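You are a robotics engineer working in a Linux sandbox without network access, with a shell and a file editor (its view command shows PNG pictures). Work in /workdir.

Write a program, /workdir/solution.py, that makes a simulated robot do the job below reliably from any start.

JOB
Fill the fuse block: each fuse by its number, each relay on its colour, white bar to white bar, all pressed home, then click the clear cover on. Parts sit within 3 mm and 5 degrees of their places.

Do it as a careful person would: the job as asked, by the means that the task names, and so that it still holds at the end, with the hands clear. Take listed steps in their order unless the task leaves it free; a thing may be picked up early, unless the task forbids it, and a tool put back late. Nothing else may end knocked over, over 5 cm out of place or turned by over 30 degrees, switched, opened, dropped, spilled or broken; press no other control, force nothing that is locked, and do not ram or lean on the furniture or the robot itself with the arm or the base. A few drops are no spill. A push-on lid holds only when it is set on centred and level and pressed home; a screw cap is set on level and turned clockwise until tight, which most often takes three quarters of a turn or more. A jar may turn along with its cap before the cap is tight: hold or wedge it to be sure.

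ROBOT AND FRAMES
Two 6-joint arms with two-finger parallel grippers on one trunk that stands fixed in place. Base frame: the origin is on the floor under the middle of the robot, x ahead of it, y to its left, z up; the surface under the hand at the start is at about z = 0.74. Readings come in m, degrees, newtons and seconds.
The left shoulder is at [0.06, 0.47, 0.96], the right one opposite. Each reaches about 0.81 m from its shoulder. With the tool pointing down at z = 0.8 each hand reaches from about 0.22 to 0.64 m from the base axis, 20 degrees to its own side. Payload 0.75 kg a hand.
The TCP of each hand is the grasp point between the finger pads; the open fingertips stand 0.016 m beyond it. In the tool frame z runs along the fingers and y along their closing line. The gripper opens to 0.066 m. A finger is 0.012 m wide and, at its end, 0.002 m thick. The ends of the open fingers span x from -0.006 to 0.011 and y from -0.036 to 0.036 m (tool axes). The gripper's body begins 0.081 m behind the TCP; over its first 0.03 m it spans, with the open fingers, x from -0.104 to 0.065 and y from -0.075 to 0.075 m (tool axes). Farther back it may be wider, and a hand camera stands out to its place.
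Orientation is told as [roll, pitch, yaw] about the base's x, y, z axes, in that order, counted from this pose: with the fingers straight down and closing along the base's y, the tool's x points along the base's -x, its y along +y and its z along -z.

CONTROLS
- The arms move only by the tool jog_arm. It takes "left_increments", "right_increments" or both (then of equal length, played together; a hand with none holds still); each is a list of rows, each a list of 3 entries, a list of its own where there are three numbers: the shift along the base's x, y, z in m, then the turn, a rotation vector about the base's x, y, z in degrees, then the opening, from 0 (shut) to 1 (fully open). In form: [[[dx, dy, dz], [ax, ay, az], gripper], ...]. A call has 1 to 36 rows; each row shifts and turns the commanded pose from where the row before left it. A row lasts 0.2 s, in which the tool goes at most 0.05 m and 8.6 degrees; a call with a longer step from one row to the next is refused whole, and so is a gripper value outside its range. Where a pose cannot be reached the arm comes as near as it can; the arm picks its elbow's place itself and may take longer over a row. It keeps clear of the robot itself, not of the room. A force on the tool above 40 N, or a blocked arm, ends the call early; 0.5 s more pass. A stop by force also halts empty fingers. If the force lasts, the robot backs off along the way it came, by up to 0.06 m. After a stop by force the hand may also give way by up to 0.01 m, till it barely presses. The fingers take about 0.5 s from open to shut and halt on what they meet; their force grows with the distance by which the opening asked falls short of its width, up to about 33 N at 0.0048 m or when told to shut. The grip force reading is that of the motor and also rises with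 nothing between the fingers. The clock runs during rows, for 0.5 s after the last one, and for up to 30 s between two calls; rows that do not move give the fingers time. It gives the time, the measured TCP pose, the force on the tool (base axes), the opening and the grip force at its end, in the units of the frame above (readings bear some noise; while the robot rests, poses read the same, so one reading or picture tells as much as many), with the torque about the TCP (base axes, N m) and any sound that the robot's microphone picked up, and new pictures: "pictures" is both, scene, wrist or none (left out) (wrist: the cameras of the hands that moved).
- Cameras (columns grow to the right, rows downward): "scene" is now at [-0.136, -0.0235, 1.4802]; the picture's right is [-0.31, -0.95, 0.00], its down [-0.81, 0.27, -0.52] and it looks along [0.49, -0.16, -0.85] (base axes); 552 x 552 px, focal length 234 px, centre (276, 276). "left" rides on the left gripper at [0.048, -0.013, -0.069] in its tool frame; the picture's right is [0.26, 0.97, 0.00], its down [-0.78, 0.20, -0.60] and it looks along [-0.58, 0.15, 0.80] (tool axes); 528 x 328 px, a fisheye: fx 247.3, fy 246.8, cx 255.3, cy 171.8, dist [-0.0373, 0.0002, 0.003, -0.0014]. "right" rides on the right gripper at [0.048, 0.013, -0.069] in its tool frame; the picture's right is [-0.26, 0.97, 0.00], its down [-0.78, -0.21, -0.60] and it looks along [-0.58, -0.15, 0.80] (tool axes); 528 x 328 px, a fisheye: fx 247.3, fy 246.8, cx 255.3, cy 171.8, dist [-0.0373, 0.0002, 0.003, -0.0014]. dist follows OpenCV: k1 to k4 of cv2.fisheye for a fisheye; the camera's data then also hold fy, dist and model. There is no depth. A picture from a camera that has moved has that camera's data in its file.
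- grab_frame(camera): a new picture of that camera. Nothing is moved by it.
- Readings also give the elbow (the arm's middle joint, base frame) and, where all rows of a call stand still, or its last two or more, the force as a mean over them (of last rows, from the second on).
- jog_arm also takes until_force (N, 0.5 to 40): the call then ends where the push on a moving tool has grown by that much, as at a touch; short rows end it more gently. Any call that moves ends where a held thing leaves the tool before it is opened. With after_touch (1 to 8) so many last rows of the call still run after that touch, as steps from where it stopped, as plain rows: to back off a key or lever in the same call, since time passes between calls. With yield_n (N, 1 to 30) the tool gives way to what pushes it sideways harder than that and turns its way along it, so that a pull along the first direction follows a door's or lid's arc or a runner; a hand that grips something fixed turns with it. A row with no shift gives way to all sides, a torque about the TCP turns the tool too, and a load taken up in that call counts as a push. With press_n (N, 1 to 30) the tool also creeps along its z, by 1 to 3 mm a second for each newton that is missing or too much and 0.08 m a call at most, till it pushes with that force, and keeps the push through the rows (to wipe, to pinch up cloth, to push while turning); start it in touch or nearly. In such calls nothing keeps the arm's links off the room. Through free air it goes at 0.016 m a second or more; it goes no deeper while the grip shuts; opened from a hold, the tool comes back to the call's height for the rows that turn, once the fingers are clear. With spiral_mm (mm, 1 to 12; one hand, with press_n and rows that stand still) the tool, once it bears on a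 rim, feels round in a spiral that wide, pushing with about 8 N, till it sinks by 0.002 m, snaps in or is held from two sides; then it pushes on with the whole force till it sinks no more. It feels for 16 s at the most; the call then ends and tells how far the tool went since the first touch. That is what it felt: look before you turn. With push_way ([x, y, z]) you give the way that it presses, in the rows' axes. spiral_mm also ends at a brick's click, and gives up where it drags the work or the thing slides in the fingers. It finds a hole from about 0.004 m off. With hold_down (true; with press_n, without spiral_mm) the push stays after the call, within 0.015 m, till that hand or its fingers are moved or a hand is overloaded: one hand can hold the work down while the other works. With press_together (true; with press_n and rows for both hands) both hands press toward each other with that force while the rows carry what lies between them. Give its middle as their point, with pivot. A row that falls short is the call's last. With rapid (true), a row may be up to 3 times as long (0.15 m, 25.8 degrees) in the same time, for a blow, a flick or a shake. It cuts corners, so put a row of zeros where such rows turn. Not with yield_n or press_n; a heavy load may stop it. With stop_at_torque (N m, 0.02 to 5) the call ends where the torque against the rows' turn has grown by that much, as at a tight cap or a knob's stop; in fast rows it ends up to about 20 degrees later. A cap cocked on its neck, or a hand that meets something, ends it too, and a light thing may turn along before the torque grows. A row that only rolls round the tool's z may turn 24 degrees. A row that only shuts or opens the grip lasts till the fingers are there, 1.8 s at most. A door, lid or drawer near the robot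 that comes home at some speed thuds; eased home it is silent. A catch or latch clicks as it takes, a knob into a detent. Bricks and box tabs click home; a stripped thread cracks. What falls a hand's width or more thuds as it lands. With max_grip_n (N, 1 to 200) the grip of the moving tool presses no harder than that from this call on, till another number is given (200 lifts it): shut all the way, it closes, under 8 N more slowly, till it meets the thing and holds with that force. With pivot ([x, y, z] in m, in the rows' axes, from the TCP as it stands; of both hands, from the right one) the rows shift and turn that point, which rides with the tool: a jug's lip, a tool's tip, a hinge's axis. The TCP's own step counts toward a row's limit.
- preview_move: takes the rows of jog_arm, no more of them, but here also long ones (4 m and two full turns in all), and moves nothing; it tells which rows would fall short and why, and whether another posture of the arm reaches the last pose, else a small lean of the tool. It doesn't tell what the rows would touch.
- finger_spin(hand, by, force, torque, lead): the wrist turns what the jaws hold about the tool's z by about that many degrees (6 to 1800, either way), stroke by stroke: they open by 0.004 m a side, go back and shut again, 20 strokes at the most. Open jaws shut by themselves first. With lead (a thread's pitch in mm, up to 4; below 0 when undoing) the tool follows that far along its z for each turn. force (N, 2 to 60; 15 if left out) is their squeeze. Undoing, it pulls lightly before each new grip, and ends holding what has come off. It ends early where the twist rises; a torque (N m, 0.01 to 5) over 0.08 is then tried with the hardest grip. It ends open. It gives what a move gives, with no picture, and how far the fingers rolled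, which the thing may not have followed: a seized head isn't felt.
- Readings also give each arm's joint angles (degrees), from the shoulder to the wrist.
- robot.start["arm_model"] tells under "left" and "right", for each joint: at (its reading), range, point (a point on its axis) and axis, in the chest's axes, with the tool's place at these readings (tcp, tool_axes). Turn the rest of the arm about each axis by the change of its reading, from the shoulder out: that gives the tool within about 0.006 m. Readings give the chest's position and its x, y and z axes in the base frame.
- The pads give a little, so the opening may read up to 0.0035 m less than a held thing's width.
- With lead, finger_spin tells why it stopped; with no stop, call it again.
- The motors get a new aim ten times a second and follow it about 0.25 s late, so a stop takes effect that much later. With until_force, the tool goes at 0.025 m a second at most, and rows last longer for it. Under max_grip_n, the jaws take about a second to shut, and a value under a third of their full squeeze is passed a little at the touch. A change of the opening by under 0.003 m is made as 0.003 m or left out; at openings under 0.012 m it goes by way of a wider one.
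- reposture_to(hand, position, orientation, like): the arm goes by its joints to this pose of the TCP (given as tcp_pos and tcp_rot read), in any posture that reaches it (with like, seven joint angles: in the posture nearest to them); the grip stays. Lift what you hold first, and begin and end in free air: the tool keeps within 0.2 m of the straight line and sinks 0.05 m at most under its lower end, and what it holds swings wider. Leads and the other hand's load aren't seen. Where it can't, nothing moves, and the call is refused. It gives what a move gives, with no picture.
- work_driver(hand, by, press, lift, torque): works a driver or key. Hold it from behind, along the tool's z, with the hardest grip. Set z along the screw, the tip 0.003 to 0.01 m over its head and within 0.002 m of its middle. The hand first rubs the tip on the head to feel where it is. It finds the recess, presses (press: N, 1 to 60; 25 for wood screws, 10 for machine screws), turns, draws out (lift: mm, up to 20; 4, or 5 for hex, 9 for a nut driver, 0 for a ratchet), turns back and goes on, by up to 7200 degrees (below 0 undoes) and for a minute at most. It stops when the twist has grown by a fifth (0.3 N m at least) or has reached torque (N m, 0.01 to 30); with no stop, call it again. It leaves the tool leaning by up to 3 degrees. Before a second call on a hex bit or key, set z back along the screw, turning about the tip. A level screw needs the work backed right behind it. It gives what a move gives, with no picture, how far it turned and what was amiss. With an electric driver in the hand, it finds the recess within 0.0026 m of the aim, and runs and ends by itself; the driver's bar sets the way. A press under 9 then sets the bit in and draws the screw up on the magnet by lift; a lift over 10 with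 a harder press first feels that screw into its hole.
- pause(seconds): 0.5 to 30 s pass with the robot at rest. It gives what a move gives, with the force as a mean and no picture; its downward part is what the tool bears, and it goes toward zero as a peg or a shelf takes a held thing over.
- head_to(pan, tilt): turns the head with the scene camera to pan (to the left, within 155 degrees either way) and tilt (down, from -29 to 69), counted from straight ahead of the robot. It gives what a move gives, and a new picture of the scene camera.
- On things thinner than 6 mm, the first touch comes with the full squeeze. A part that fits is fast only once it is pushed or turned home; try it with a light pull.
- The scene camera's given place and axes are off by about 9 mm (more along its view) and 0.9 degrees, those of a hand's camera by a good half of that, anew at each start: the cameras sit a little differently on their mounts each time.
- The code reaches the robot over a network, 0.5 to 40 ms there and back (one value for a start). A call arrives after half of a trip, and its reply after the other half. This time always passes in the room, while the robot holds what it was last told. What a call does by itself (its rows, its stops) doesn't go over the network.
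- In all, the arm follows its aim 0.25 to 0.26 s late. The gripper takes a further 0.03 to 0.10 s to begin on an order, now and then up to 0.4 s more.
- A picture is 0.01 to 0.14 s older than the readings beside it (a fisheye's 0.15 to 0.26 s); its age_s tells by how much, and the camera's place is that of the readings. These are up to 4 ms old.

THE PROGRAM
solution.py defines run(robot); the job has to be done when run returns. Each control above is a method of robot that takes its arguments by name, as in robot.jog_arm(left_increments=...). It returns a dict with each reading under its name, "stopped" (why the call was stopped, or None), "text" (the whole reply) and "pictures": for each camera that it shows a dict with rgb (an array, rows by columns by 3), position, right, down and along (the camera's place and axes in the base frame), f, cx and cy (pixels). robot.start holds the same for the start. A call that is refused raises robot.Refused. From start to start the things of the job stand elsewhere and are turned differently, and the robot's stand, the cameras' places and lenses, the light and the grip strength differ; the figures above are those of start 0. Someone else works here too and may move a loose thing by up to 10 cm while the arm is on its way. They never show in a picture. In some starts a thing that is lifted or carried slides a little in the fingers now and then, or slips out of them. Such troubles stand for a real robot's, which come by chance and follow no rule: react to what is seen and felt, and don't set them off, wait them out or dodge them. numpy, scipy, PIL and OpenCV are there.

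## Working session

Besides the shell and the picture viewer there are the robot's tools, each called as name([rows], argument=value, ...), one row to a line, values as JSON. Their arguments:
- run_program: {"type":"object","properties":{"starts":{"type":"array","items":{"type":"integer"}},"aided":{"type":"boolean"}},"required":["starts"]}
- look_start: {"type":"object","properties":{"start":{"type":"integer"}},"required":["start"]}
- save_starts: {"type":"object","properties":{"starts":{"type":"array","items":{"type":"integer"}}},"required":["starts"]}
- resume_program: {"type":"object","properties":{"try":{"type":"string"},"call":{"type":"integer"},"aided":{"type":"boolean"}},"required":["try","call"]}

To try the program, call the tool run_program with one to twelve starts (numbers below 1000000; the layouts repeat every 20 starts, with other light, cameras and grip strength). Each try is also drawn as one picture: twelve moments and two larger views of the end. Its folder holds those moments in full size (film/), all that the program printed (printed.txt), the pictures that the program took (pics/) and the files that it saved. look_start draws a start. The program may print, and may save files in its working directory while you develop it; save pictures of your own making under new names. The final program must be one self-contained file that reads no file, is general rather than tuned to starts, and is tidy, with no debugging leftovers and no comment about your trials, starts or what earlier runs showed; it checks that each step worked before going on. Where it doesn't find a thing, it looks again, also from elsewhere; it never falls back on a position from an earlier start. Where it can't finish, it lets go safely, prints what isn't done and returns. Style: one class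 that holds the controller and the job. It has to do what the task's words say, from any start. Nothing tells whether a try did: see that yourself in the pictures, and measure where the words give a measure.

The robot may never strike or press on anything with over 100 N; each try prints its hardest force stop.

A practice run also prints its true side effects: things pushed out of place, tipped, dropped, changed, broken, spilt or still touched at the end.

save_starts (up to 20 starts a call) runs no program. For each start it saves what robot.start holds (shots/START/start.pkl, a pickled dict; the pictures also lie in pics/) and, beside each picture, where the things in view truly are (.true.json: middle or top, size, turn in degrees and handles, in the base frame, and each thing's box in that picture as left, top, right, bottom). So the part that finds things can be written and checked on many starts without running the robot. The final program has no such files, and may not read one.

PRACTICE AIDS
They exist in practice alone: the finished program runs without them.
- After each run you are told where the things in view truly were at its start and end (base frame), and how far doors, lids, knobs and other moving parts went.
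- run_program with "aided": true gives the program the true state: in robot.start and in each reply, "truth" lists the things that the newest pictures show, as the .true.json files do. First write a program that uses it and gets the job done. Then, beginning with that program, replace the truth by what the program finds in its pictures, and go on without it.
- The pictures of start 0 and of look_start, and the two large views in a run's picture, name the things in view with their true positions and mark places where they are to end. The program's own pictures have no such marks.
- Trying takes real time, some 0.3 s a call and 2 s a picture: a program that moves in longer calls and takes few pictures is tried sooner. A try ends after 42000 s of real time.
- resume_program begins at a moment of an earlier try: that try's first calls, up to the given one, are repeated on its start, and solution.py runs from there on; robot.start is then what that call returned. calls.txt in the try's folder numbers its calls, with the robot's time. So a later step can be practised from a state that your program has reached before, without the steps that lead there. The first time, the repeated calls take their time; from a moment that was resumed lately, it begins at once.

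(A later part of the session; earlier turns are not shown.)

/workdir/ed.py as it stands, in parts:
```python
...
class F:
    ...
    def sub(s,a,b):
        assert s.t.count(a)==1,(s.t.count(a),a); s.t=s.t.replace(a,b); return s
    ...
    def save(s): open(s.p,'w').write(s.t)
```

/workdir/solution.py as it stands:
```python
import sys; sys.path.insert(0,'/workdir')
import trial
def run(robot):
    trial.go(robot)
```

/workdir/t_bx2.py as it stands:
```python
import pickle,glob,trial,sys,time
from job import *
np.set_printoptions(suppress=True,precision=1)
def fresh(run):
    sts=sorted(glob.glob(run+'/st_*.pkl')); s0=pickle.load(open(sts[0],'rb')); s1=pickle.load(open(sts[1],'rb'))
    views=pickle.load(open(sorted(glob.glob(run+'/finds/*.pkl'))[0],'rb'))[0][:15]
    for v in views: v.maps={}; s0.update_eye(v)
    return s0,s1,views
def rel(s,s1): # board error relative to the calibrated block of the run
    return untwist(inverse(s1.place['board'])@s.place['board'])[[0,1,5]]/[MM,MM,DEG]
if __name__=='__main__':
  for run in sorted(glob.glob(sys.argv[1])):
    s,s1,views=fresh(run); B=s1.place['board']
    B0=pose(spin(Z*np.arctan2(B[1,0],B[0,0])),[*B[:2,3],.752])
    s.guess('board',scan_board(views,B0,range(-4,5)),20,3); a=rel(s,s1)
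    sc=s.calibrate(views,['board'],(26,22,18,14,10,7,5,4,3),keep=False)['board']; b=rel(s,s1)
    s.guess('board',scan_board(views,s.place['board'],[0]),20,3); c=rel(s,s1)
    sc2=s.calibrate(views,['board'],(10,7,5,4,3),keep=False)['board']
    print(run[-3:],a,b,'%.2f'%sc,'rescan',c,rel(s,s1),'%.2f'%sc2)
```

```bash
cd /workdir && cat > /tmp/e3.py <<'EOF'
from ed import F
f=F(6)
f.sub("        if score < .32:\n            raise RuntimeError('the cover is not where it was')","        if score < .32 - .02 * self.setbacks:  # a poorer match has to do if no better one is to be had\n            raise RuntimeError('the cover is not where it was')")
f.save()
EOF
python3 /tmp/e3.py && ./build.sh && sed -i "s/scan_board(views,s.place\['board'\],\[0\])/scan_board(views,s.place['board'],range(-4,5))/" t_bx2.py && (python3 t_bx2.py 'runs/033_start*' > /tmp/a.txt & python3 t_bx2.py 'runs/02[89]_start*' > /tmp/b.txt; wait); cat /tmp/a.txt /tmp/b.txt | sed 's/  */ /g' | awk -F'rescan' '{split($1,a," "); print a[1], $2}' | paste - - ; cat src/1_geometry.py
```

```text
161  [-0.5 0.6 0.1] [-0.6 0.9 0.1] 0.78	162  [-0.2 1. -0. ] [-0.5 1.1 0. ] 0.76
163  [-0.2 0.6 0.1] [-0.4 1.1 0.1] 0.83	164  [0. 0. 0.1] [-0.3 0.4 0.1] 0.82
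166  [-0.4 0.7 0.1] [-0.4 0.7 0.1] 0.74	167  [-0.2 0.4 -0. ] [-0.3 0.1 -0. ] 0.82
171  [-0.9 0.7 0.1] [-0.4 -0.1 0. ] 0.82	172  [ 0.4 -0.3 0. ] [ 0.2 -0. 0. ] 0.80
173  [-0.7 0.9 0.1] [-0.8 0.7 0.1] 0.80	176  [-0.3 0.1 0.1] [ 0. -0. 0.1] 0.76
177  [-0.4 -0.1 0.1] [-0.4 0.1 0.1] 0.82	179  [-0.5 0.1 0.1] [-0.6 0.4 0.1] 0.80
120  [-0.2 0.3 -0. ] [-0.5 1.3 0. ] 0.75	121  [ 0.1 0.1 -0. ] [-0.5 0.8 0.1] 0.80
122  [ 0.4 1.2 -0. ] [0. 1.4 0. ] 0.76	123  [-0.4 0.4 0.1] [-0.6 0.5 0.1] 0.82
126  [-0.2 1.1 0.1] [-0.8 1.6 0.2] 0.78	127  [-0.5 1.3 0.1] [-0.6 0.8 0.1] 0.81
129  [-0.2 1.4 0.1] [-0.3 1.5 0.1] 0.75	130  [-0.1 0.6 0. ] [-0. 0.5 0. ] 0.77
132  [ 0.1 0.2 -0. ] [ 0.1 0.4 -0. ] 0.82	133  [-0.8 1.4 0.1] [-0.7 0.9 0.1] 0.79
136  [-0.1 0.8 0.1] [0.1 0.4 0. ] 0.78	138  [-0.6 1. 0. ] [-0.8 0.9 0. ] 0.73
141  [-0.3 0.5 0. ] [-0.5 0.9 0.1] 0.79	142  [-0.2 0.9 -0. ] [-0.7 1.6 0.1] 0.77
143  [-0.2 0.5 0.1] [-0.4 0.6 0.1] 0.79	144  [-0. 0.7 0.1] [-0.4 1. 0.1] 0.83
145  [-0.2 1.2 -0.1] [-0.5 1. 0. ] 0.75	146  [-0.1 0.3 0.1] [-0.7 0.7 0.2] 0.76
147  [-0.1 -0. 0. ] [-0.4 0. 0. ] 0.81	151  [-1. 0.9 0.1] [-0.7 0.5 0. ] 0.82
153  [-0.4 0.3 0.1] [-0.6 0.4 0.1] 0.80	154  [-0.1 0.5 0. ] [-0.3 0.4 0. ] 0.82
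155  [-0.5 1.1 0.1] [-0.5 1.1 0.1] 0.80	159  [-0.1 -0.1 0.1] [-0.2 0. 0.1] 0.82
"""Fills the fuse block with its fuses and relays and clicks the cover on.

The hand cameras first calibrate both arms against the work board and the block. Upright parts are taken from above by
the right hand. Lying parts are taken by the left hand and handed over, after being laid down anew where need be.
The right hand feels each part into its socket, presses it home and looks whether it sits.

Poses are 4 x 4 matrices in metres. A part's frame has its origin in the middle of its body and z away from its pins.
"""
from contextlib import suppress
from types import SimpleNamespace as Record

import cv2
import numpy as np
from scipy import ndimage
from scipy.spatial.transform import Rotation

MM, DEG = 1e-3, np.pi / 180
X, Y, Z = np.eye(3)


# ---------------------------------------------------------------------------------------------------------- geometry

def pose(R=np.eye(3), p=(0, 0, 0)):
    T = np.eye(4)
    T[:3, :3], T[:3, 3] = R, p
    return T


def shift(p):
    return pose(p=p)


def spin(v):
    return cv2.Rodrigues(np.asarray(v, float))[0]


def rotvec(R):
    return Rotation.from_matrix(R).as_rotvec()


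def twist(v):
    return pose(spin(v[3:]), v[:3])


def untwist(T):
    return np.r_[T[:3, 3], rotvec(T[:3, :3])]


def inverse(T):
    return pose(T[:3, :3].T, -T[:3, :3].T @ T[:3, 3])


def carry(T, points):
    return np.asarray(points) @ T[:3, :3].T + T[:3, 3]


def adjoint(T):
    R = T[:3, :3]
    return np.block([[R, np.cross(T[:3, 3], R.T).T], [np.zeros((3, 3)), R]])


def length(v):
    return np.sqrt((v * v).sum(-1))


def unit(v):
    return v / (length(v)[..., None] + 1e-12)


def angle(a, b):
    return np.arccos(np.clip(a @ b, -1, 1))


def squared_up(R):
    u, _, v = np.linalg.svd(R)
    return u @ v


def lattice(*axes):
    return np.stack(np.meshgrid(*axes, indexing='ij'), -1)


def box(low, high, frame=np.eye(4)):
    """A box between two corners, given in millimetres in a frame."""
    low, high = np.array(low) * MM, np.array(high) * MM
    return Record(pose=frame @ shift((low + high) / 2), half=np.abs(high - low) / 2)


def moved(T, boxes):
    return [Record(pose=T @ b.pose, half=b.half) for b in boxes]


def gap(points, boxes):
    """The distance of each point from the nearest box, below zero inside one."""
    nearest = np.ones(points.shape[:-1])
    for b in boxes:
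        out = np.abs(carry(inverse(b.pose), points)) - b.half
        nearest = np.minimum(nearest, length(np.maximum(out, 0)) + np.minimum(out.max(-1), 0))
    return nearest


def behind(points, eye, half):
    """Whether a box about the origin stands between each point and the eye."""
    a, b = (-half - points) / (eye - points + 1e-12), (half - points) / (eye - points + 1e-12)
    return np.maximum(np.minimum(a, b).max(-1), 0) < np.minimum(np.maximum(a, b).min(-1), 1)


def hidden(points, eye, boxes):
    out = np.zeros(points.shape[:-1], bool)
    for b in boxes:
        T = inverse(b.pose)
        out |= behind(carry(T, points), carry(T, eye), b.half - 1.5 * MM)
    return out


def edge_set(rows):
    """Points on edges, each with its direction, the normals of its two faces and the step of colour across it."""
    return Record(**dict(zip(('at', 'along', 'first', 'second', 'step'), map(np.array, zip(*rows)))))


def wire(b, spacing, step=(0, 0, 0)):
    """Rows for edge_set along the twelve edges of a box that is square to its frame."""
    rows = []
    for along, first, second in ((X, Y, Z), (Y, Z, X), (Z, X, Y)):
        count = max(2, round(2 * b.half @ along / spacing))
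        rows += [(b.pose[:3, 3] + b.half * (i * first + j * second + t * along), along, i * first, j * second, step)
                 for i in (-1, 1) for j in (-1, 1) for t in (np.arange(count) + .5) / count * 1.8 - .9]
    return rows


def border(x, y, width, height, spacing, step, sides=(X, -X, Y, -Y), z=0):
    """Rows for edge_set round a flat rectangle, given in millimetres."""
    rows, half = [], np.array([width, height, 0]) / 2
    for out in sides:
        along = np.cross(Z, out)
        count = max(1, int(2 * half @ np.abs(along) / spacing))
        rows += [(([x, y, z] + half * (out + t * along)) * MM, along, out, out, step)
                 for t in (np.arange(count) + .5) / count * 2 - 1]
    return rows


# ---------------------------------------------------------------------------------------------------------- the robot

SIDE = {'right': 1, 'left': -1}
OTHER = {'right': 'left', 'left': 'right'}
JOINT_POINTS = np.array([[0, 0, 0], [0, 0, 0], [.0595, 0, .3], [.0595, 0, .5], [.0595, 0, .6], [.0595, 0, .7]])
JOINT_RANGE = np.array([[-175, -104, 2, -175, -105, -175], [175, 70, 178, 175, 126, 175]]) * DEG
JOINT_STIFFNESS = np.array([240, 240, 240, 100, 100, 100])  # N m a radian
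OPEN = .066
TIP = np.array([3.6, 0, 15.7]) * MM  # the middle between the fingertips, in the tool frame
DOWN = np.diag([-1., 1, -1])  # the tool's axes at roll, pitch and yaw zero
BASE_PLATE = box((-300, -700, 600), (168, 700, 820))
BASE_GUARD = box((-300, -700, 600), (183, 700, 842))  # the arms halt where their readings put them in here


def shoulder(hand):
    return np.array([.0603, -.47 * SIDE[hand], .96])


def chain(hand, q):
    """The tool's pose at joint angles q, and the six joints' screws."""
    T, screws = shift(shoulder(hand)), []
    for axis, point, turn in zip((SIDE[hand] * Z, Y, Y, SIDE[hand] * Z, Y, SIDE[hand] * Z), JOINT_POINTS, q):
        (a, b, c), (x, y, z), R = T[:3, :3] @ axis, carry(T, point), spin(axis * turn)
        screws.append((y * c - z * b, z * a - x * c, x * b - y * a, a, b, c))
        T = T @ pose(R, point - R @ point)
    return T @ shift([.0595, 0, .7998]), np.array(screws).T


def forward(hand, q):
    return chain(hand, q)[0]


def joints(hand, T):
    """The joint angles, elbow up, that put the tool at T; None beyond the arm's length."""
    wrist = T[:3, 3] - .1998 * T[:3, 2] - shoulder(hand)
    span, upper, fore, side = length(wrist), np.hypot(.0595, .3), .3, SIDE[hand]
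    if not .1 < span < upper + fore - .0003:
        return None
    yaw, slope = np.arctan2(wrist[1], wrist[0]), np.arctan2(length(wrist[:2]), wrist[2])
    first = slope - np.arccos((upper ** 2 + span ** 2 - fore ** 2) / (2 * upper * span)) - np.arctan2(.0595, .3)
    second = slope + np.arccos((fore ** 2 + span ** 2 - upper ** 2) / (2 * fore * span))
    M = (spin(Z * yaw) @ spin(Y * second)).T @ T[:3, :3]
    return np.array([side * yaw, first, second - first, side * np.arctan2(M[1, 2], M[0, 2]), angle(M[2], Z),
                     side * np.arctan2(M[2, 1], -M[2, 0])])


def camera_mount(hand):
    s = SIDE[hand]
    axes = [[-.2565 * s, .9666, 0], [-.776, -.206 * s, -.597], [-.5765, -.153 * s, .8027]]
    return pose(squared_up(np.array(axes).T), [.0477, .0128 * s, -.069])


def finger_points(width, depths, across=2):
    """Points on both fingers at some depths from their tips (mm), in the tool frame."""
    return np.array([[[x, side * (width / 2 / MM + y), 15.7 - d] for d in depths for y in (.103 * d, 1.9 + .446 * d)
                      for x in np.linspace(-1.33 - .365 * d, 8.6 + .196 * d, across)] for side in (-1, 1)]) * MM


GRIPPER_BODY = np.vstack([lattice(*(np.linspace(a, b, 4) for a, b in zip(low, high))).reshape(-1, 3) * MM
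                          for low, high in (((-35, -75, -111), (30, 75, -81)), ((35, -35, -100), (68, 35, -64)),
                                            ((-104, -40, -150), (-35, 40, -102)))])


def hand_points(width):
    fingers = finger_points(width, (0, 4, 8, 13, 18, 24, 32, 42, 52, 62, 72, 82), 3)
    return np.vstack([*fingers, GRIPPER_BODY])


def gripping(approach, closing, tip):
    """The tool pose with its fingertips at a point."""
    R = np.c_[np.cross(closing, approach), closing, approach]
    return pose(R, tip - R @ TIP)
```

```bash
cd /workdir && cp -r src src_v7 && cp job.py solution.py && awk 'length>120' solution.py; python3 -m pyflakes solution.py 2>&1 | head -3; grep -nE "open\(|pickle|truth|import " solution.py; grep -c "^class " solution.py; python3 -c "import solution" && md5sum solution.py
```

```text
python3.13: No module named pyflakes
9:from contextlib import suppress
10:from types import SimpleNamespace as Record
12:import cv2
13:import numpy as np
14:from scipy import ndimage
15:from scipy.spatial.transform import Rotation
1
2d30fe80f1cbb8cdf38c282241e3101a  solution.py
```

run_program(starts=[192,193,194,195,196,197,198,199,200,201,202,203])

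```text
start 192: the program ran to its end; ended at 1246 s after 774 calls; force stops 0; side effects: none; picture: runs/036_start192/film.png
truly, at the start (base frame, m): fuse block middle [0.408, -0.259, 0.769], turned 97.0 degrees; blue cube relay middle [0.428, 0.038, 0.772], turned -89.0 degrees; grey cube relay middle [0.538, -0.134, 0.754], turned -121.0 degrees; green cube relay middle [0.476, 0.119, 0.766], turned 56.0 degrees; brown cube relay middle [0.474, -0.013, 0.766], turned -28.0 degrees; thirty amp fuse middle [0.334, 0.059, 0.771], turned -89.0 degrees; twenty amp fuse middle [0.335, -0.003, 0.771], turned -89.0 degrees; fifty amp fuse middle [0.335, -0.034, 0.771], turned -89.0 degrees; sixty amp fuse middle [0.351, 0.133, 0.751], turned 88.0 degrees; twenty amp fuse middle [0.336, -0.065, 0.771], turned -89.0 degrees; forty amp fuse middle [0.334, 0.028, 0.771], turned -89.0 degrees; clear fuse cover middle [0.392, -0.502, 0.784], turned 92.0 degrees; blue work board middle [0.386, -0.221, 0.753], turned -89.0 degrees; sponge middle [0.565, -0.01, 0.756]; lithium cell middle [0.552, -0.25, 0.749], turned -78.0 degrees; multimeter knob middle [0.591, -0.35, 0.776], turned to 0.0 degrees (shut 0.0, open 120.0)
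truly, at the end (base frame, m): fuse block middle [0.407, -0.259, 0.769], turned 97.0 degrees; blue cube relay middle [0.386, -0.33, 0.794], turned 97.0 degrees; grey cube relay middle [0.38, -0.285, 0.794], turned 98.0 degrees; green cube relay middle [0.375, -0.241, 0.794], turned 98.0 degrees; brown cube relay middle [0.369, -0.196, 0.794], turned 97.0 degrees; thirty amp fuse middle [0.429, -0.332, 0.791], turned -83.0 degrees; twenty amp fuse middle [0.425, -0.302, 0.791], turned -83.0 degrees; fifty amp fuse middle [0.421, -0.272, 0.791], turned -83.0 degrees; sixty amp fuse middle [0.417, -0.243, 0.791], turned 97.0 degrees; twenty amp fuse middle [0.413, -0.213, 0.791], turned -83.0 degrees; forty amp fuse middle [0.409, -0.183, 0.791], turned 97.0 degrees; clear fuse cover middle [0.399, -0.26, 0.804], turned -82.0 degrees; blue work board middle [0.386, -0.221, 0.753], turned -89.0 degrees; red test probe middle [0.55, -0.46, 0.745], turned -90.0 degrees; memory stick middle [0.565, 0.418, 0.775], turned -90.0 degrees; multimeter knob middle [0.591, -0.35, 0.776], turned to 0.0 degrees (shut 0.0, open 120.0)
truly, parts that move: multimeter knob turns from 0 (shut) to 120 (open) degrees: 0 at the start, 0 to 0 on the way, 0 at the end
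Setback: the fingers did not shut on the right thing.
The block is filled and covered.

start 193: the program ran to its end; ended at 1456 s after 930 calls; force stops 0; side effects: none; picture: runs/036_start193/film.png
truly, at the start (base frame, m): fuse block middle [0.43, -0.132, 0.769], turned -78.0 degrees; blue cube relay middle [0.442, 0.149, 0.772], turned -90.0 degrees; grey cube relay middle [0.524, 0.068, 0.754], turned -63.0 degrees; green cube relay middle [0.513, 0.238, 0.761], turned -22.0 degrees; brown cube relay middle [0.442, 0.1, 0.772], turned 180.0 degrees; thirty amp fuse middle [0.349, 0.173, 0.771], turned -90.0 degrees; twenty amp fuse middle [0.389, 0.101, 0.756], turned 76.0 degrees; fifty amp fuse middle [0.393, 0.031, 0.756], turned 64.0 degrees; sixty amp fuse middle [0.349, 0.204, 0.771], turned -90.0 degrees; twenty amp fuse middle [0.348, 0.049, 0.771], turned -90.0 degrees; forty amp fuse middle [0.348, 0.142, 0.771], turned -90.0 degrees; clear fuse cover middle [0.406, -0.396, 0.784], turned -81.0 degrees; blue work board middle [0.395, -0.108, 0.753], turned -90.0 degrees; lithium cell middle [0.552, -0.1, 0.749], turned -78.0 degrees; multimeter knob middle [0.591, -0.2, 0.776], turned to 0.0 degrees (shut 0.0, open 120.0); sponge middle [0.565, 0.14, 0.756]
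truly, at the end (base frame, m): fuse block middle [0.43, -0.132, 0.769], turned -78.0 degrees; blue cube relay middle [0.445, -0.06, 0.794], turned -77.0 degrees; grey cube relay middle [0.454, -0.104, 0.794], turned -77.0 degrees; green cube relay middle [0.464, -0.148, 0.794], turned -78.0 degrees; brown cube relay middle [0.473, -0.192, 0.794], turned -78.0 degrees; thirty amp fuse middle [0.402, -0.062, 0.791], turned 102.0 degrees; twenty amp fuse middle [0.408, -0.091, 0.791], turned 102.0 degrees; fifty amp fuse middle [0.415, -0.12, 0.791], turned 102.0 degrees; sixty amp fuse middle [0.421, -0.15, 0.791], turned 102.0 degrees; twenty amp fuse middle [0.428, -0.179, 0.791], turned 102.0 degrees; forty amp fuse middle [0.434, -0.208, 0.791], turned 102.0 degrees; clear fuse cover middle [0.438, -0.131, 0.804], turned -78.0 degrees; red test probe middle [0.55, -0.31, 0.745], turned -90.0 degrees; black test probe middle [0.574, -0.31, 0.745], turned -90.0 degrees; multimeter knob middle [0.591, -0.2, 0.776], turned to 0.0 degrees (shut 0.0, open 120.0); blue work board middle [0.395, -0.108, 0.753], turned -90.0 degrees
truly, parts that move: multimeter knob turns from 0 (shut) to 120 (open) degrees: 0 at the start, 0 to 0 on the way, 0 at the end
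The block is filled and covered.

start 194: the program ran to its end; ended at 1319 s after 809 calls; force stops 0; side effects: none; picture: runs/036_start194/film.png
truly, at the start (base frame, m): fuse block middle [0.352, -0.14, 0.769], turned -90.0 degrees; blue cube relay middle [0.394, 0.118, 0.772], turned -90.0 degrees; grey cube relay middle [0.449, 0.012, 0.766], turned -12.0 degrees; green cube relay middle [0.404, 0.23, 0.759], turned 121.0 degrees; brown cube relay middle [0.394, 0.068, 0.772], turned 180.0 degrees; thirty amp fuse middle [0.295, 0.204, 0.756], turned 3.0 degrees; twenty amp fuse middle [0.3, 0.079, 0.771], turned -90.0 degrees; fifty amp fuse middle [0.3, 0.048, 0.771], turned -90.0 degrees; sixty amp fuse middle [0.258, 0.279, 0.744], turned 13.0 degrees; twenty amp fuse middle [0.3, 0.017, 0.771], turned -90.0 degrees; forty amp fuse middle [0.3, 0.11, 0.771], turned -90.0 degrees; clear fuse cover middle [0.348, -0.377, 0.784], turned -90.0 degrees; sponge middle [0.515, 0.09, 0.756]; blue work board middle [0.348, -0.14, 0.753], turned -90.0 degrees; spliced wire with shrink sleeve middle [0.522, -0.025, 0.743], turned -76.0 degrees; lithium cell middle [0.502, -0.15, 0.749], turned -78.0 degrees
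truly, at the end (base frame, m): fuse block middle [0.351, -0.141, 0.769], turned -90.0 degrees; blue cube relay middle [0.381, -0.073, 0.794], turned -90.0 degrees; grey cube relay middle [0.381, -0.118, 0.794], turned -89.0 degrees; green cube relay middle [0.381, -0.163, 0.794], turned -90.0 degrees; brown cube relay middle [0.381, -0.209, 0.794], turned -90.0 degrees; thirty amp fuse middle [0.339, -0.066, 0.791], turned 90.0 degrees; twenty amp fuse middle [0.339, -0.096, 0.791], turned -90.0 degrees; fifty amp fuse middle [0.339, -0.126, 0.791], turned 90.0 degrees; sixty amp fuse middle [0.339, -0.156, 0.791], turned 90.0 degrees; twenty amp fuse middle [0.339, -0.186, 0.791], turned -90.0 degrees; forty amp fuse middle [0.339, -0.216, 0.791], turned -90.0 degrees; clear fuse cover middle [0.359, -0.141, 0.804], turned -90.0 degrees; red test probe middle [0.5, -0.36, 0.745], turned -90.0 degrees; black test probe middle [0.524, -0.36, 0.745], turned -90.0 degrees; multimeter knob middle [0.541, -0.25, 0.776], turned to 0.0 degrees (shut 0.0, open 120.0); usb hub middle [0.515, 0.49, 0.749], turned -90.0 degrees
truly, parts that move: multimeter knob turns from 0 (shut) to 120 (open) degrees: 0 at the start, 0 to 0 on the way, 0 at the end
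The block is filled and covered.

start 195: the program ran to its end; ended at 1174 s after 754 calls; force stops 0; side effects: none; picture: runs/036_start195/film.png
truly, at the start (base frame, m): fuse block middle [0.338, -0.159, 0.769], turned -89.0 degrees; blue cube relay middle [0.376, 0.1, 0.772], turned -89.0 degrees; grey cube relay middle [0.378, 0.0, 0.772], turned -89.0 degrees; green cube relay middle [0.43, 0.245, 0.754], turned 127.0 degrees; brown cube relay middle [0.377, 0.05, 0.772], turned -179.0 degrees; thirty amp fuse middle [0.261, 0.234, 0.744], turned 175.0 degrees; twenty amp fuse middle [0.283, 0.059, 0.771], turned -89.0 degrees; fifty amp fuse middle [0.283, 0.028, 0.771], turned -89.0 degrees; sixty amp fuse middle [0.282, 0.152, 0.771], turned -89.0 degrees; twenty amp fuse middle [0.306, -0.034, 0.756], turned -1.0 degrees; forty amp fuse middle [0.282, 0.09, 0.771], turned -89.0 degrees; clear fuse cover middle [0.361, -0.393, 0.784], turned -116.0 degrees; sponge middle [0.515, 0.09, 0.756]; blue work board middle [0.334, -0.159, 0.753], turned -89.0 degrees; spliced wire with shrink sleeve middle [0.522, -0.025, 0.743], turned -76.0 degrees; lithium cell middle [0.502, -0.15, 0.749], turned -78.0 degrees
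truly, at the end (base frame, m): fuse block middle [0.338, -0.159, 0.769], turned -89.0 degrees; blue cube relay middle [0.367, -0.091, 0.794], turned -89.0 degrees; grey cube relay middle [0.368, -0.136, 0.794], turned -89.0 degrees; green cube relay middle [0.368, -0.181, 0.794], turned -89.0 degrees; brown cube relay middle [0.369, -0.227, 0.794], turned -89.0 degrees; thirty amp fuse middle [0.325, -0.084, 0.791], turned 91.0 degrees; twenty amp fuse middle [0.325, -0.114, 0.791], turned -89.0 degrees; fifty amp fuse middle [0.325, -0.144, 0.791], turned -89.0 degrees; sixty amp fuse middle [0.326, -0.174, 0.791], turned 91.0 degrees; twenty amp fuse middle [0.326, -0.204, 0.791], turned 91.0 degrees; forty amp fuse middle [0.327, -0.234, 0.791], turned 91.0 degrees; clear fuse cover middle [0.346, -0.159, 0.804], turned -89.0 degrees; red test probe middle [0.5, -0.36, 0.745], turned -90.0 degrees; black test probe middle [0.524, -0.36, 0.745], turned -90.0 degrees; multimeter knob middle [0.541, -0.25, 0.776], turned to 0.0 degrees (shut 0.0, open 120.0); usb hub middle [0.515, 0.49, 0.749], turned -90.0 degrees
truly, parts that move: multimeter knob turns from 0 (shut) to 120 (open) degrees: 0 at the start, 0 to 0 on the way, 0 at the end
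The block is filled and covered.

start 196: the program ran to its end; ended at 1266 s after 788 calls; force stops 0; side effects: none; picture: runs/036_start196/film.png
truly, at the start (base frame, m): fuse block middle [0.351, -0.143, 0.769], turned -90.0 degrees; blue cube relay middle [0.393, 0.115, 0.772], turned -90.0 degrees; grey cube relay middle [0.393, 0.015, 0.772], turned -90.0 degrees; green cube relay middle [0.464, 0.181, 0.758], turned 2.0 degrees; brown cube relay middle [0.393, 0.065, 0.772], turned -180.0 degrees; thirty amp fuse middle [0.328, 0.204, 0.755], turned 93.0 degrees; twenty amp fuse middle [0.299, 0.076, 0.771], turned -90.0 degrees; fifty amp fuse middle [0.299, 0.045, 0.771], turned -90.0 degrees; sixty amp fuse middle [0.29, 0.207, 0.753], turned 92.0 degrees; twenty amp fuse middle [0.299, 0.014, 0.771], turned -90.0 degrees; forty amp fuse middle [0.339, 0.134, 0.756], turned 3.0 degrees; clear fuse cover middle [0.348, -0.38, 0.784], turned -90.0 degrees; blue work board middle [0.347, -0.143, 0.753], turned -90.0 degrees; lithium cell middle [0.502, -0.15, 0.749], turned -78.0 degrees; sponge middle [0.515, 0.09, 0.756]; multimeter knob middle [0.541, -0.25, 0.776], turned to 0.0 degrees (shut 0.0, open 120.0)
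truly, at the end (base frame, m): fuse block middle [0.351, -0.144, 0.769], turned -90.0 degrees; blue cube relay middle [0.381, -0.076, 0.794], turned -90.0 degrees; grey cube relay middle [0.381, -0.121, 0.794], turned -90.0 degrees; green cube relay middle [0.381, -0.166, 0.794], turned -90.0 degrees; brown cube relay middle [0.381, -0.211, 0.794], turned -91.0 degrees; thirty amp fuse middle [0.339, -0.069, 0.791], turned 90.0 degrees; twenty amp fuse middle [0.339, -0.099, 0.791], turned -90.0 degrees; fifty amp fuse middle [0.339, -0.129, 0.791], turned 90.0 degrees; sixty amp fuse middle [0.339, -0.159, 0.791], turned 90.0 degrees; twenty amp fuse middle [0.339, -0.189, 0.791], turned -90.0 degrees; forty amp fuse middle [0.339, -0.219, 0.791], turned 90.0 degrees; clear fuse cover middle [0.359, -0.144, 0.804], turned -90.0 degrees; red test probe middle [0.5, -0.36, 0.745], turned -90.0 degrees; black test probe middle [0.524, -0.36, 0.745], turned -90.0 degrees; multimeter knob middle [0.541, -0.25, 0.776], turned to 0.0 degrees (shut 0.0, open 120.0); usb hub middle [0.515, 0.49, 0.749], turned -90.0 degrees
truly, parts that move: multimeter knob turns from 0 (shut) to 120 (open) degrees: 0 at the start, 0 to 0 on the way, 0 at the end
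The block is filled and covered.

start 197: the program ran to its end; ended at 1365 s after 861 calls; force stops 0; side effects: none; picture: runs/036_start197/film.png
truly, at the start (base frame, m): fuse block middle [0.391, -0.153, 0.769], turned -94.0 degrees; blue cube relay middle [0.428, 0.148, 0.772], turned -89.0 degrees; grey cube relay middle [0.43, 0.048, 0.772], turned -89.0 degrees; green cube relay middle [0.427, 0.198, 0.772], turned 1.0 degrees; brown cube relay middle [0.429, 0.098, 0.772], turned -179.0 degrees; thirty amp fuse middle [0.352, 0.24, 0.753], turned 89.0 degrees; twenty amp fuse middle [0.379, 0.098, 0.756], turned 118.0 degrees; fifty amp fuse middle [0.382, 0.043, 0.756], turned -175.0 degrees; sixty amp fuse middle [0.333, 0.2, 0.771], turned -89.0 degrees; twenty amp fuse middle [0.336, 0.045, 0.771], turned -89.0 degrees; forty amp fuse middle [0.334, 0.138, 0.771], turned -89.0 degrees; clear fuse cover middle [0.423, -0.396, 0.784], turned -5.0 degrees; sponge middle [0.565, 0.14, 0.756]; spliced wire with shrink sleeve middle [0.572, 0.025, 0.743], turned -76.0 degrees; blue work board middle [0.388, -0.111, 0.753], turned -89.0 degrees; scrap basin middle [0.695, 0.31, 0.791], turned -90.0 degrees
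truly, at the end (base frame, m): fuse block middle [0.391, -0.153, 0.769], turned -94.0 degrees; blue cube relay middle [0.425, -0.088, 0.794], turned -94.0 degrees; grey cube relay middle [0.422, -0.133, 0.794], turned -93.0 degrees; green cube relay middle [0.419, -0.178, 0.794], turned -94.0 degrees; brown cube relay middle [0.416, -0.223, 0.794], turned -94.0 degrees; thirty amp fuse middle [0.383, -0.078, 0.791], turned 86.0 degrees; twenty amp fuse middle [0.376, -0.198, 0.791], turned 86.0 degrees; fifty amp fuse middle [0.379, -0.138, 0.791], turned 86.0 degrees; sixty amp fuse middle [0.377, -0.168, 0.791], turned 86.0 degrees; twenty amp fuse middle [0.381, -0.108, 0.791], turned 86.0 degrees; forty amp fuse middle [0.374, -0.227, 0.791], turned 86.0 degrees; clear fuse cover middle [0.399, -0.154, 0.804], turned 86.0 degrees; red test probe middle [0.55, -0.31, 0.745], turned -90.0 degrees; black test probe middle [0.574, -0.31, 0.745], turned -90.0 degrees; blue work board middle [0.388, -0.111, 0.753], turned -89.0 degrees; usb hub middle [0.565, 0.54, 0.749], turned -90.0 degrees
truly, parts that move: multimeter knob turns from 0 (shut) to 120 (open) degrees: 0 at the start, 0 to 0 on the way, 0 at the end
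The block is filled and covered.

start 198: the program ran to its end; ended at 1175 s after 738 calls; force stops 0; side effects: none; picture: runs/036_start198/film.png
truly, at the start (base frame, m): fuse block middle [0.346, -0.16, 0.769], turned -88.0 degrees; blue cube relay middle [0.379, 0.099, 0.772], turned -88.0 degrees; grey cube relay middle [0.468, -0.003, 0.754], turned 159.0 degrees; green cube relay middle [0.424, 0.181, 0.766], turned 13.0 degrees; brown cube relay middle [0.423, 0.027, 0.766], turned 7.0 degrees; thirty amp fuse middle [0.285, 0.119, 0.771], turned -88.0 degrees; twenty amp fuse middle [0.287, 0.057, 0.771], turned -88.0 degrees; fifty amp fuse middle [0.288, 0.026, 0.771], turned -88.0 degrees; sixty amp fuse middle [0.328, 0.268, 0.744], turned -33.0 degrees; twenty amp fuse middle [0.289, -0.004, 0.771], turned -88.0 degrees; forty amp fuse middle [0.286, 0.088, 0.771], turned -88.0 degrees; clear fuse cover middle [0.368, -0.409, 0.784], turned -73.0 degrees; blue work board middle [0.342, -0.16, 0.753], turned -88.0 degrees; lithium cell middle [0.502, -0.15, 0.749], turned -78.0 degrees; multimeter knob middle [0.541, -0.25, 0.776], turned to 0.0 degrees (shut 0.0, open 120.0); multimeter middle [0.555, -0.255, 0.754], turned -90.0 degrees
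truly, at the end (base frame, m): fuse block middle [0.345, -0.16, 0.769], turned -88.0 degrees; blue cube relay middle [0.373, -0.092, 0.794], turned -89.0 degrees; grey cube relay middle [0.375, -0.137, 0.794], turned -88.0 degrees; green cube relay middle [0.376, -0.181, 0.794], turned -88.0 degrees; brown cube relay middle [0.377, -0.227, 0.794], turned -89.0 degrees; thirty amp fuse middle [0.331, -0.085, 0.791], turned 92.0 degrees; twenty amp fuse middle [0.334, -0.205, 0.791], turned -88.0 degrees; fifty amp fuse middle [0.333, -0.145, 0.791], turned -88.0 degrees; sixty amp fuse middle [0.334, -0.175, 0.791], turned 92.0 degrees; twenty amp fuse middle [0.332, -0.115, 0.791], turned -88.0 degrees; forty amp fuse middle [0.335, -0.235, 0.791], turned 92.0 degrees; clear fuse cover middle [0.353, -0.16, 0.804], turned 92.0 degrees; red test probe middle [0.5, -0.36, 0.745], turned -90.0 degrees; black test probe middle [0.524, -0.36, 0.745], turned -90.0 degrees; multimeter knob middle [0.541, -0.25, 0.776], turned to 0.0 degrees (shut 0.0, open 120.0); usb hub middle [0.515, 0.49, 0.749], turned -90.0 degrees
truly, parts that move: multimeter knob turns from 0 (shut) to 120 (open) degrees: 0 at the start, 0 to 0 on the way, 0 at the end
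The block is filled and covered.

start 199: the program ran to its end; ended at 2346 s after 1141 calls; force stops 0; side effects: none; picture: runs/036_start199/film.png
truly, at the start (base frame, m): fuse block middle [0.352, -0.19, 0.769], turned -90.0 degrees; blue cube relay middle [0.394, 0.068, 0.772], turned -90.0 degrees; grey cube relay middle [0.484, -0.06, 0.754], turned 51.0 degrees; green cube relay middle [0.448, 0.183, 0.754], turned -94.0 degrees; brown cube relay middle [0.394, 0.018, 0.772], turned 180.0 degrees; thirty amp fuse middle [0.325, 0.169, 0.751], turned 53.0 degrees; twenty amp fuse middle [0.3, 0.029, 0.771], turned -90.0 degrees; fifty amp fuse middle [0.3, -0.002, 0.771], turned -90.0 degrees; sixty amp fuse middle [0.3, 0.188, 0.744], turned -28.0 degrees; twenty amp fuse middle [0.3, -0.033, 0.771], turned -90.0 degrees; forty amp fuse middle [0.3, 0.06, 0.771], turned -90.0 degrees; clear fuse cover middle [0.376, -0.424, 0.784], turned -109.0 degrees; sponge middle [0.515, 0.04, 0.756]; scrap basin middle [0.645, 0.21, 0.791], turned -90.0 degrees; old heat sink middle [0.609, 0.225, 0.752], turned -105.0 degrees; dead capacitor middle [0.655, 0.17, 0.762], turned -90.0 degrees
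truly, at the end (base frame, m): fuse block middle [0.352, -0.19, 0.769], turned -90.0 degrees; blue cube relay middle [0.382, -0.123, 0.794], turned -90.0 degrees; grey cube relay middle [0.381, -0.168, 0.794], turned -90.0 degrees; green cube relay middle [0.518, 0.201, 0.754], turned -99.0 degrees; brown cube relay middle [0.381, -0.258, 0.794], turned -90.0 degrees; thirty amp fuse middle [0.339, -0.115, 0.791], turned 90.0 degrees; twenty amp fuse middle [0.339, -0.145, 0.791], turned -90.0 degrees; fifty amp fuse middle [0.339, -0.175, 0.791], turned -90.0 degrees; sixty amp fuse middle [0.339, -0.205, 0.791], turned 90.0 degrees; twenty amp fuse middle [0.339, -0.235, 0.791], turned -90.0 degrees; forty amp fuse middle [0.339, -0.265, 0.791], turned -90.0 degrees; clear fuse cover middle [0.376, -0.424, 0.784], turned -109.0 degrees; red test probe middle [0.5, -0.41, 0.745], turned -90.0 degrees; memory stick middle [0.515, 0.468, 0.775], turned -90.0 degrees; black test probe middle [0.524, -0.41, 0.745], turned -90.0 degrees; multimeter knob middle [0.541, -0.3, 0.776], turned to 0.0 degrees (shut 0.0, open 120.0)
truly, parts that move: multimeter knob turns from 0 (shut) to 120 (open) degrees: 0 at the start, 0 to 0 on the way, 0 at the end
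Setback: the green relay cannot be grasped as it lies.
Setback: the green relay is not where it was.
Setback: not found: green relay.
Setback: the green relay is not where it was.
Setback: not found: green relay.
Setback: the green relay cannot be grasped as it lies.
Setback: the green relay is not where it was.
Setback: not found: green relay.
Setback: the green relay cannot be grasped as it lies.
Setback: the green relay is not where it was.
Setback: not found: green relay.
Setback: the green relay cannot be grasped as it lies.
Setback: the green relay is not where it was.
Setback: not found: green relay.
Setback: the green relay cannot be grasped as it lies.
Setback: the green relay is not where it was.
Setback: not found: green relay.
Setback: the green relay cannot be grasped as it lies.
Setback: the green relay is not where it was.
Setback: not found: green relay.
Setback: the green relay cannot be grasped as it lies.
Setback: the green relay is not where it was.
Setback: not found: green relay.
Setback: the green relay cannot be grasped as it lies.
Setback: the green relay is not where it was.
Setback: not found: green relay.
Setback: the green relay cannot be grasped as it lies.
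Setback: the green relay is not where it was.
Setback: not found: green relay.
Setback: the green relay cannot be grasped as it lies.
Not in place: green relay, cover

start 200: the program ran to its end; ended at 985 s after 629 calls; force stops 0; side effects: none; picture: runs/036_start200/film.png
truly, at the start (base frame, m): fuse block middle [0.336, -0.255, 0.769], turned -89.0 degrees; blue cube relay middle [0.374, 0.004, 0.772], turned -89.0 degrees; grey cube relay middle [0.451, -0.1, 0.754], turned -27.0 degrees; green cube relay middle [0.412, 0.136, 0.754], turned -30.0 degrees; brown cube relay middle [0.375, -0.046, 0.772], turned -179.0 degrees; thirty amp fuse middle [0.258, 0.123, 0.744], turned -95.0 degrees; twenty amp fuse middle [0.28, -0.037, 0.771], turned -89.0 degrees; fifty amp fuse middle [0.281, -0.068, 0.771], turned -89.0 degrees; sixty amp fuse middle [0.25, 0.193, 0.744], turned 113.0 degrees; twenty amp fuse middle [0.282, -0.099, 0.771], turned -89.0 degrees; forty amp fuse middle [0.28, -0.006, 0.771], turned -89.0 degrees; clear fuse cover middle [0.342, -0.503, 0.784], turned -99.0 degrees; blue work board middle [0.332, -0.255, 0.753], turned -89.0 degrees; lithium cell middle [0.502, -0.25, 0.749], turned -78.0 degrees; multimeter knob middle [0.541, -0.35, 0.776], turned to 0.0 degrees (shut 0.0, open 120.0); multimeter middle [0.555, -0.355, 0.754], turned -90.0 degrees
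truly, at the end (base frame, m): fuse block middle [0.335, -0.256, 0.769], turned -89.0 degrees; blue cube relay middle [0.364, -0.187, 0.794], turned -90.0 degrees; grey cube relay middle [0.365, -0.233, 0.794], turned -88.0 degrees; green cube relay middle [0.366, -0.278, 0.794], turned -89.0 degrees; brown cube relay middle [0.366, -0.323, 0.794], turned -89.0 degrees; thirty amp fuse middle [0.322, -0.181, 0.791], turned 91.0 degrees; twenty amp fuse middle [0.322, -0.211, 0.791], turned -89.0 degrees; fifty amp fuse middle [0.323, -0.241, 0.791], turned -89.0 degrees; sixty amp fuse middle [0.323, -0.271, 0.791], turned 91.0 degrees; twenty amp fuse middle [0.324, -0.301, 0.791], turned -89.0 degrees; forty amp fuse middle [0.324, -0.331, 0.791], turned -89.0 degrees; clear fuse cover middle [0.343, -0.255, 0.804], turned -89.0 degrees; blue work board middle [0.332, -0.255, 0.753], turned -89.0 degrees; red test probe middle [0.5, -0.46, 0.745], turned -90.0 degrees; multimeter knob middle [0.541, -0.35, 0.776], turned to 0.0 degrees (shut 0.0, open 120.0); memory stick middle [0.515, 0.418, 0.775], turned -90.0 degrees
truly, parts that move: multimeter knob turns from 0 (shut) to 120 (open) degrees: 0 at the start, 0 to 0 on the way, 0 at the end
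The block is filled and covered.

start 201: the program ran to its end; ended at 955 s after 597 calls; force stops 0; side effects: none; picture: runs/036_start201/film.png
truly, at the start (base frame, m): fuse block middle [0.285, -0.193, 0.769], turned -89.0 degrees; blue cube relay middle [0.323, 0.065, 0.772], turned -89.0 degrees; grey cube relay middle [0.325, -0.035, 0.772], turned -89.0 degrees; green cube relay middle [0.348, 0.177, 0.759], turned 120.0 degrees; brown cube relay middle [0.324, 0.015, 0.772], turned -179.0 degrees; thirty amp fuse middle [0.209, 0.175, 0.744], turned 93.0 degrees; twenty amp fuse middle [0.23, 0.025, 0.771], turned -89.0 degrees; fifty amp fuse middle [0.23, -0.006, 0.771], turned -89.0 degrees; sixty amp fuse middle [0.348, 0.265, 0.744], turned 17.0 degrees; twenty amp fuse middle [0.231, -0.037, 0.771], turned -89.0 degrees; forty amp fuse middle [0.23, 0.056, 0.771], turned -89.0 degrees; clear fuse cover middle [0.285, -0.43, 0.784], turned -89.0 degrees; multimeter knob middle [0.491, -0.3, 0.776], turned to 0.0 degrees (shut 0.0, open 120.0); lithium cell middle [0.452, -0.2, 0.749], turned -78.0 degrees; multimeter middle [0.505, -0.305, 0.754], turned -90.0 degrees; blue work board middle [0.281, -0.193, 0.753], turned -89.0 degrees
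truly, at the end (base frame, m): fuse block middle [0.285, -0.194, 0.769], turned -89.0 degrees; blue cube relay middle [0.314, -0.126, 0.794], turned -90.0 degrees; grey cube relay middle [0.314, -0.171, 0.794], turned -90.0 degrees; green cube relay middle [0.315, -0.216, 0.794], turned -89.0 degrees; brown cube relay middle [0.316, -0.261, 0.794], turned -89.0 degrees; thirty amp fuse middle [0.271, -0.119, 0.791], turned 91.0 degrees; twenty amp fuse middle [0.272, -0.149, 0.791], turned -89.0 degrees; fifty amp fuse middle [0.272, -0.179, 0.791], turned -89.0 degrees; sixty amp fuse middle [0.273, -0.209, 0.791], turned 91.0 degrees; twenty amp fuse middle [0.273, -0.239, 0.791], turned -89.0 degrees; forty amp fuse middle [0.273, -0.269, 0.791], turned -89.0 degrees; clear fuse cover middle [0.293, -0.194, 0.804], turned -89.0 degrees; red test probe middle [0.45, -0.41, 0.745], turned -90.0 degrees; black test probe middle [0.474, -0.41, 0.745], turned -90.0 degrees; multimeter knob middle [0.491, -0.3, 0.776], turned to 0.0 degrees (shut 0.0, open 120.0); usb hub middle [0.465, 0.44, 0.749], turned -90.0 degrees
truly, parts that move: multimeter knob turns from 0 (shut) to 120 (open) degrees: 0 at the start, 0 to 0 on the way, 0 at the end
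The block is filled and covered.

start 202: the program ran to its end; ended at 1204 s after 724 calls; force stops 0; side effects: none; picture: runs/036_start202/film.png
truly, at the start (base frame, m): fuse block middle [0.288, -0.208, 0.769], turned -90.0 degrees; blue cube relay middle [0.328, 0.05, 0.772], turned -90.0 degrees; grey cube relay middle [0.329, -0.05, 0.772], turned -90.0 degrees; green cube relay middle [0.367, 0.111, 0.766], turned -138.0 degrees; brown cube relay middle [0.328, 0.0, 0.772], turned -180.0 degrees; thirty amp fuse middle [0.384, 0.193, 0.744], turned -176.0 degrees; twenty amp fuse middle [0.234, 0.011, 0.771], turned -90.0 degrees; fifty amp fuse middle [0.234, -0.02, 0.771], turned -90.0 degrees; sixty amp fuse middle [0.233, 0.104, 0.771], turned -90.0 degrees; twenty amp fuse middle [0.254, -0.059, 0.771], turned 41.0 degrees; forty amp fuse middle [0.234, 0.042, 0.771], turned -90.0 degrees; clear fuse cover middle [0.286, -0.445, 0.784], turned -90.0 degrees; sponge middle [0.465, 0.04, 0.756]; spliced wire with shrink sleeve middle [0.472, -0.075, 0.743], turned -76.0 degrees; multimeter knob middle [0.491, -0.3, 0.776], turned to 0.0 degrees (shut 0.0, open 120.0); blue work board middle [0.284, -0.208, 0.753], turned -90.0 degrees
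truly, at the end (base frame, m): fuse block middle [0.285, -0.209, 0.769], turned -89.0 degrees; blue cube relay middle [0.314, -0.141, 0.794], turned -89.0 degrees; grey cube relay middle [0.315, -0.186, 0.794], turned -89.0 degrees; green cube relay middle [0.315, -0.232, 0.794], turned -89.0 degrees; brown cube relay middle [0.316, -0.277, 0.794], turned -89.0 degrees; thirty amp fuse middle [0.272, -0.135, 0.791], turned 91.0 degrees; twenty amp fuse middle [0.272, -0.165, 0.791], turned -89.0 degrees; fifty amp fuse middle [0.273, -0.195, 0.791], turned -89.0 degrees; sixty amp fuse middle [0.273, -0.225, 0.791], turned 91.0 degrees; twenty amp fuse middle [0.274, -0.255, 0.791], turned -89.0 degrees; forty amp fuse middle [0.274, -0.285, 0.791], turned -89.0 degrees; clear fuse cover middle [0.293, -0.209, 0.804], turned -89.0 degrees; red test probe middle [0.45, -0.41, 0.745], turned -90.0 degrees; black test probe middle [0.474, -0.41, 0.745], turned -90.0 degrees; multimeter knob middle [0.491, -0.3, 0.776], turned to 0.0 degrees (shut 0.0, open 120.0); usb hub middle [0.465, 0.44, 0.749], turned -90.0 degrees
truly, parts that move: multimeter knob turns from 0 (shut) to 120 (open) degrees: 0 at the start, 0 to 0 on the way, 0 at the end
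Setback: the right arm did not get through: stopped in row 7 (right hand): the held thing left the tool; the commanded pose is now the measured one.
Setback: the yellow fuse has slipped from the right hand.
The block is filled and covered.

start 203: the program ran to its end; ended at 1013 s after 662 calls; force stops 0; side effects: none; picture: runs/036_start203/film.png
truly, at the start (base frame, m): fuse block middle [0.388, -0.202, 0.769], turned -89.0 degrees; blue cube relay middle [0.424, 0.057, 0.772], turned -89.0 degrees; grey cube relay middle [0.426, -0.043, 0.772], turned -89.0 degrees; green cube relay middle [0.423, 0.213, 0.754], turned 95.0 degrees; brown cube relay middle [0.425, 0.007, 0.772], turned -179.0 degrees; thirty amp fuse middle [0.352, 0.118, 0.77], turned -3.0 degrees; twenty amp fuse middle [0.331, 0.016, 0.771], turned -89.0 degrees; fifty amp fuse middle [0.332, -0.015, 0.771], turned -89.0 degrees; sixty amp fuse middle [0.477, 0.208, 0.744], turned -61.0 degrees; twenty amp fuse middle [0.332, -0.046, 0.771], turned -89.0 degrees; forty amp fuse middle [0.33, 0.047, 0.771], turned -89.0 degrees; clear fuse cover middle [0.389, -0.439, 0.784], turned -89.0 degrees; sponge middle [0.565, 0.04, 0.756]; blue work board middle [0.384, -0.202, 0.753], turned -89.0 degrees; spliced wire with shrink sleeve middle [0.572, -0.075, 0.743], turned -76.0 degrees; old heat sink middle [0.659, 0.225, 0.752], turned -105.0 degrees
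truly, at the end (base frame, m): fuse block middle [0.387, -0.202, 0.769], turned -89.0 degrees; blue cube relay middle [0.416, -0.135, 0.794], turned -89.0 degrees; grey cube relay middle [0.417, -0.179, 0.794], turned -89.0 degrees; green cube relay middle [0.418, -0.224, 0.794], turned -89.0 degrees; brown cube relay middle [0.419, -0.269, 0.794], turned -90.0 degrees; thirty amp fuse middle [0.373, -0.128, 0.791], turned -89.0 degrees; twenty amp fuse middle [0.374, -0.158, 0.791], turned -89.0 degrees; fifty amp fuse middle [0.375, -0.188, 0.791], turned 91.0 degrees; sixty amp fuse middle [0.375, -0.218, 0.791], turned 91.0 degrees; twenty amp fuse middle [0.376, -0.248, 0.791], turned -89.0 degrees; forty amp fuse middle [0.377, -0.278, 0.791], turned 91.0 degrees; clear fuse cover middle [0.395, -0.202, 0.804], turned -89.0 degrees; blue work board middle [0.383, -0.202, 0.753], turned -89.0 degrees; red test probe middle [0.55, -0.41, 0.745], turned -90.0 degrees; black test probe middle [0.574, -0.41, 0.745], turned -90.0 degrees; memory stick middle [0.565, 0.468, 0.775], turned -90.0 degrees
truly, parts that move: multimeter knob turns from 0 (shut) to 120 (open) degrees: 0 at the start, 0 to 0 on the way, 0 at the end
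The block is filled and covered.
```

View /workdir/runs/036_start199/film.png

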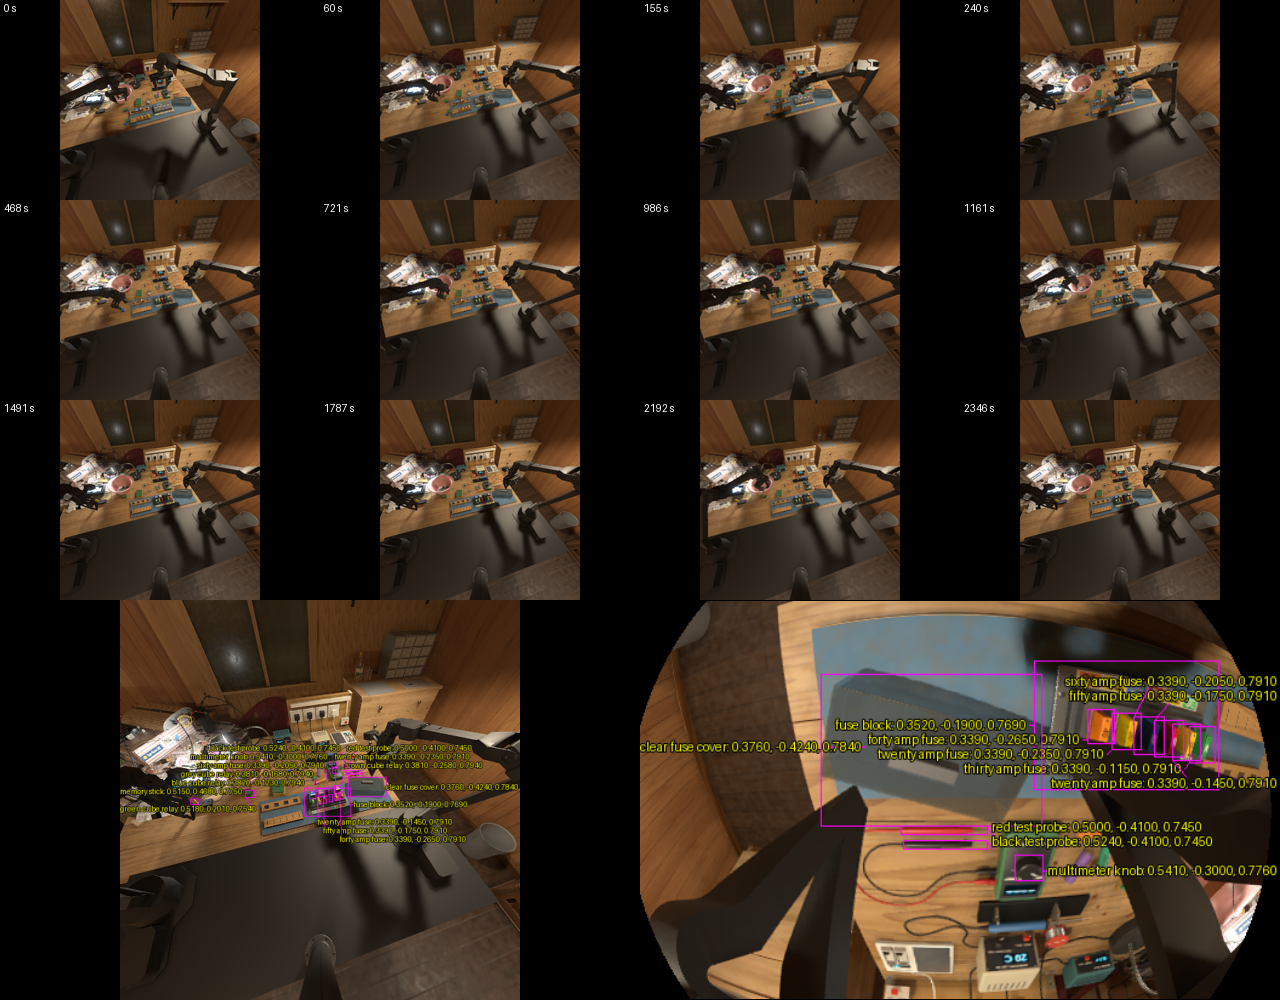

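```bash
cd /workdir && cp solution.py final_v7.py; ls runs/036_start199 runs/036_start199/film; ls runs/036_start199/pics | wc -l; head -3 runs/036_start199/calls.txt | cut -c1-200; grep -n head_to runs/036_start199/calls.txt | cut -c1-60 | head
```

```text
runs/036_start199:
calls.txt
film
film.png
pics
printed.txt
solution.py

runs/036_start199/film:
00_0s.png
01_60s.png
02_155s.png
03_240s.png
04_468s.png
05_721s.png
06_986s.png
07_1161s.png
08_1491s.png
09_1787s.png
10_2192s.png
11_2346s.png
720
1 1.8 s reposture_to
2 3.4 s reposture_to
3 4.5 s head_to
3:3 4.5 s head_to
587:587 935.2 s head_to
636:636 1045.2 s head_to
694:694 1191.5 s head_to
752:752 1339.6 s head_to
810:810 1490.7 s head_to
868:868 1640.1 s head_to
926:926 1786.6 s head_to
984:984 1933.8 s head_to
1042:1042 2081.2 s head_to
```

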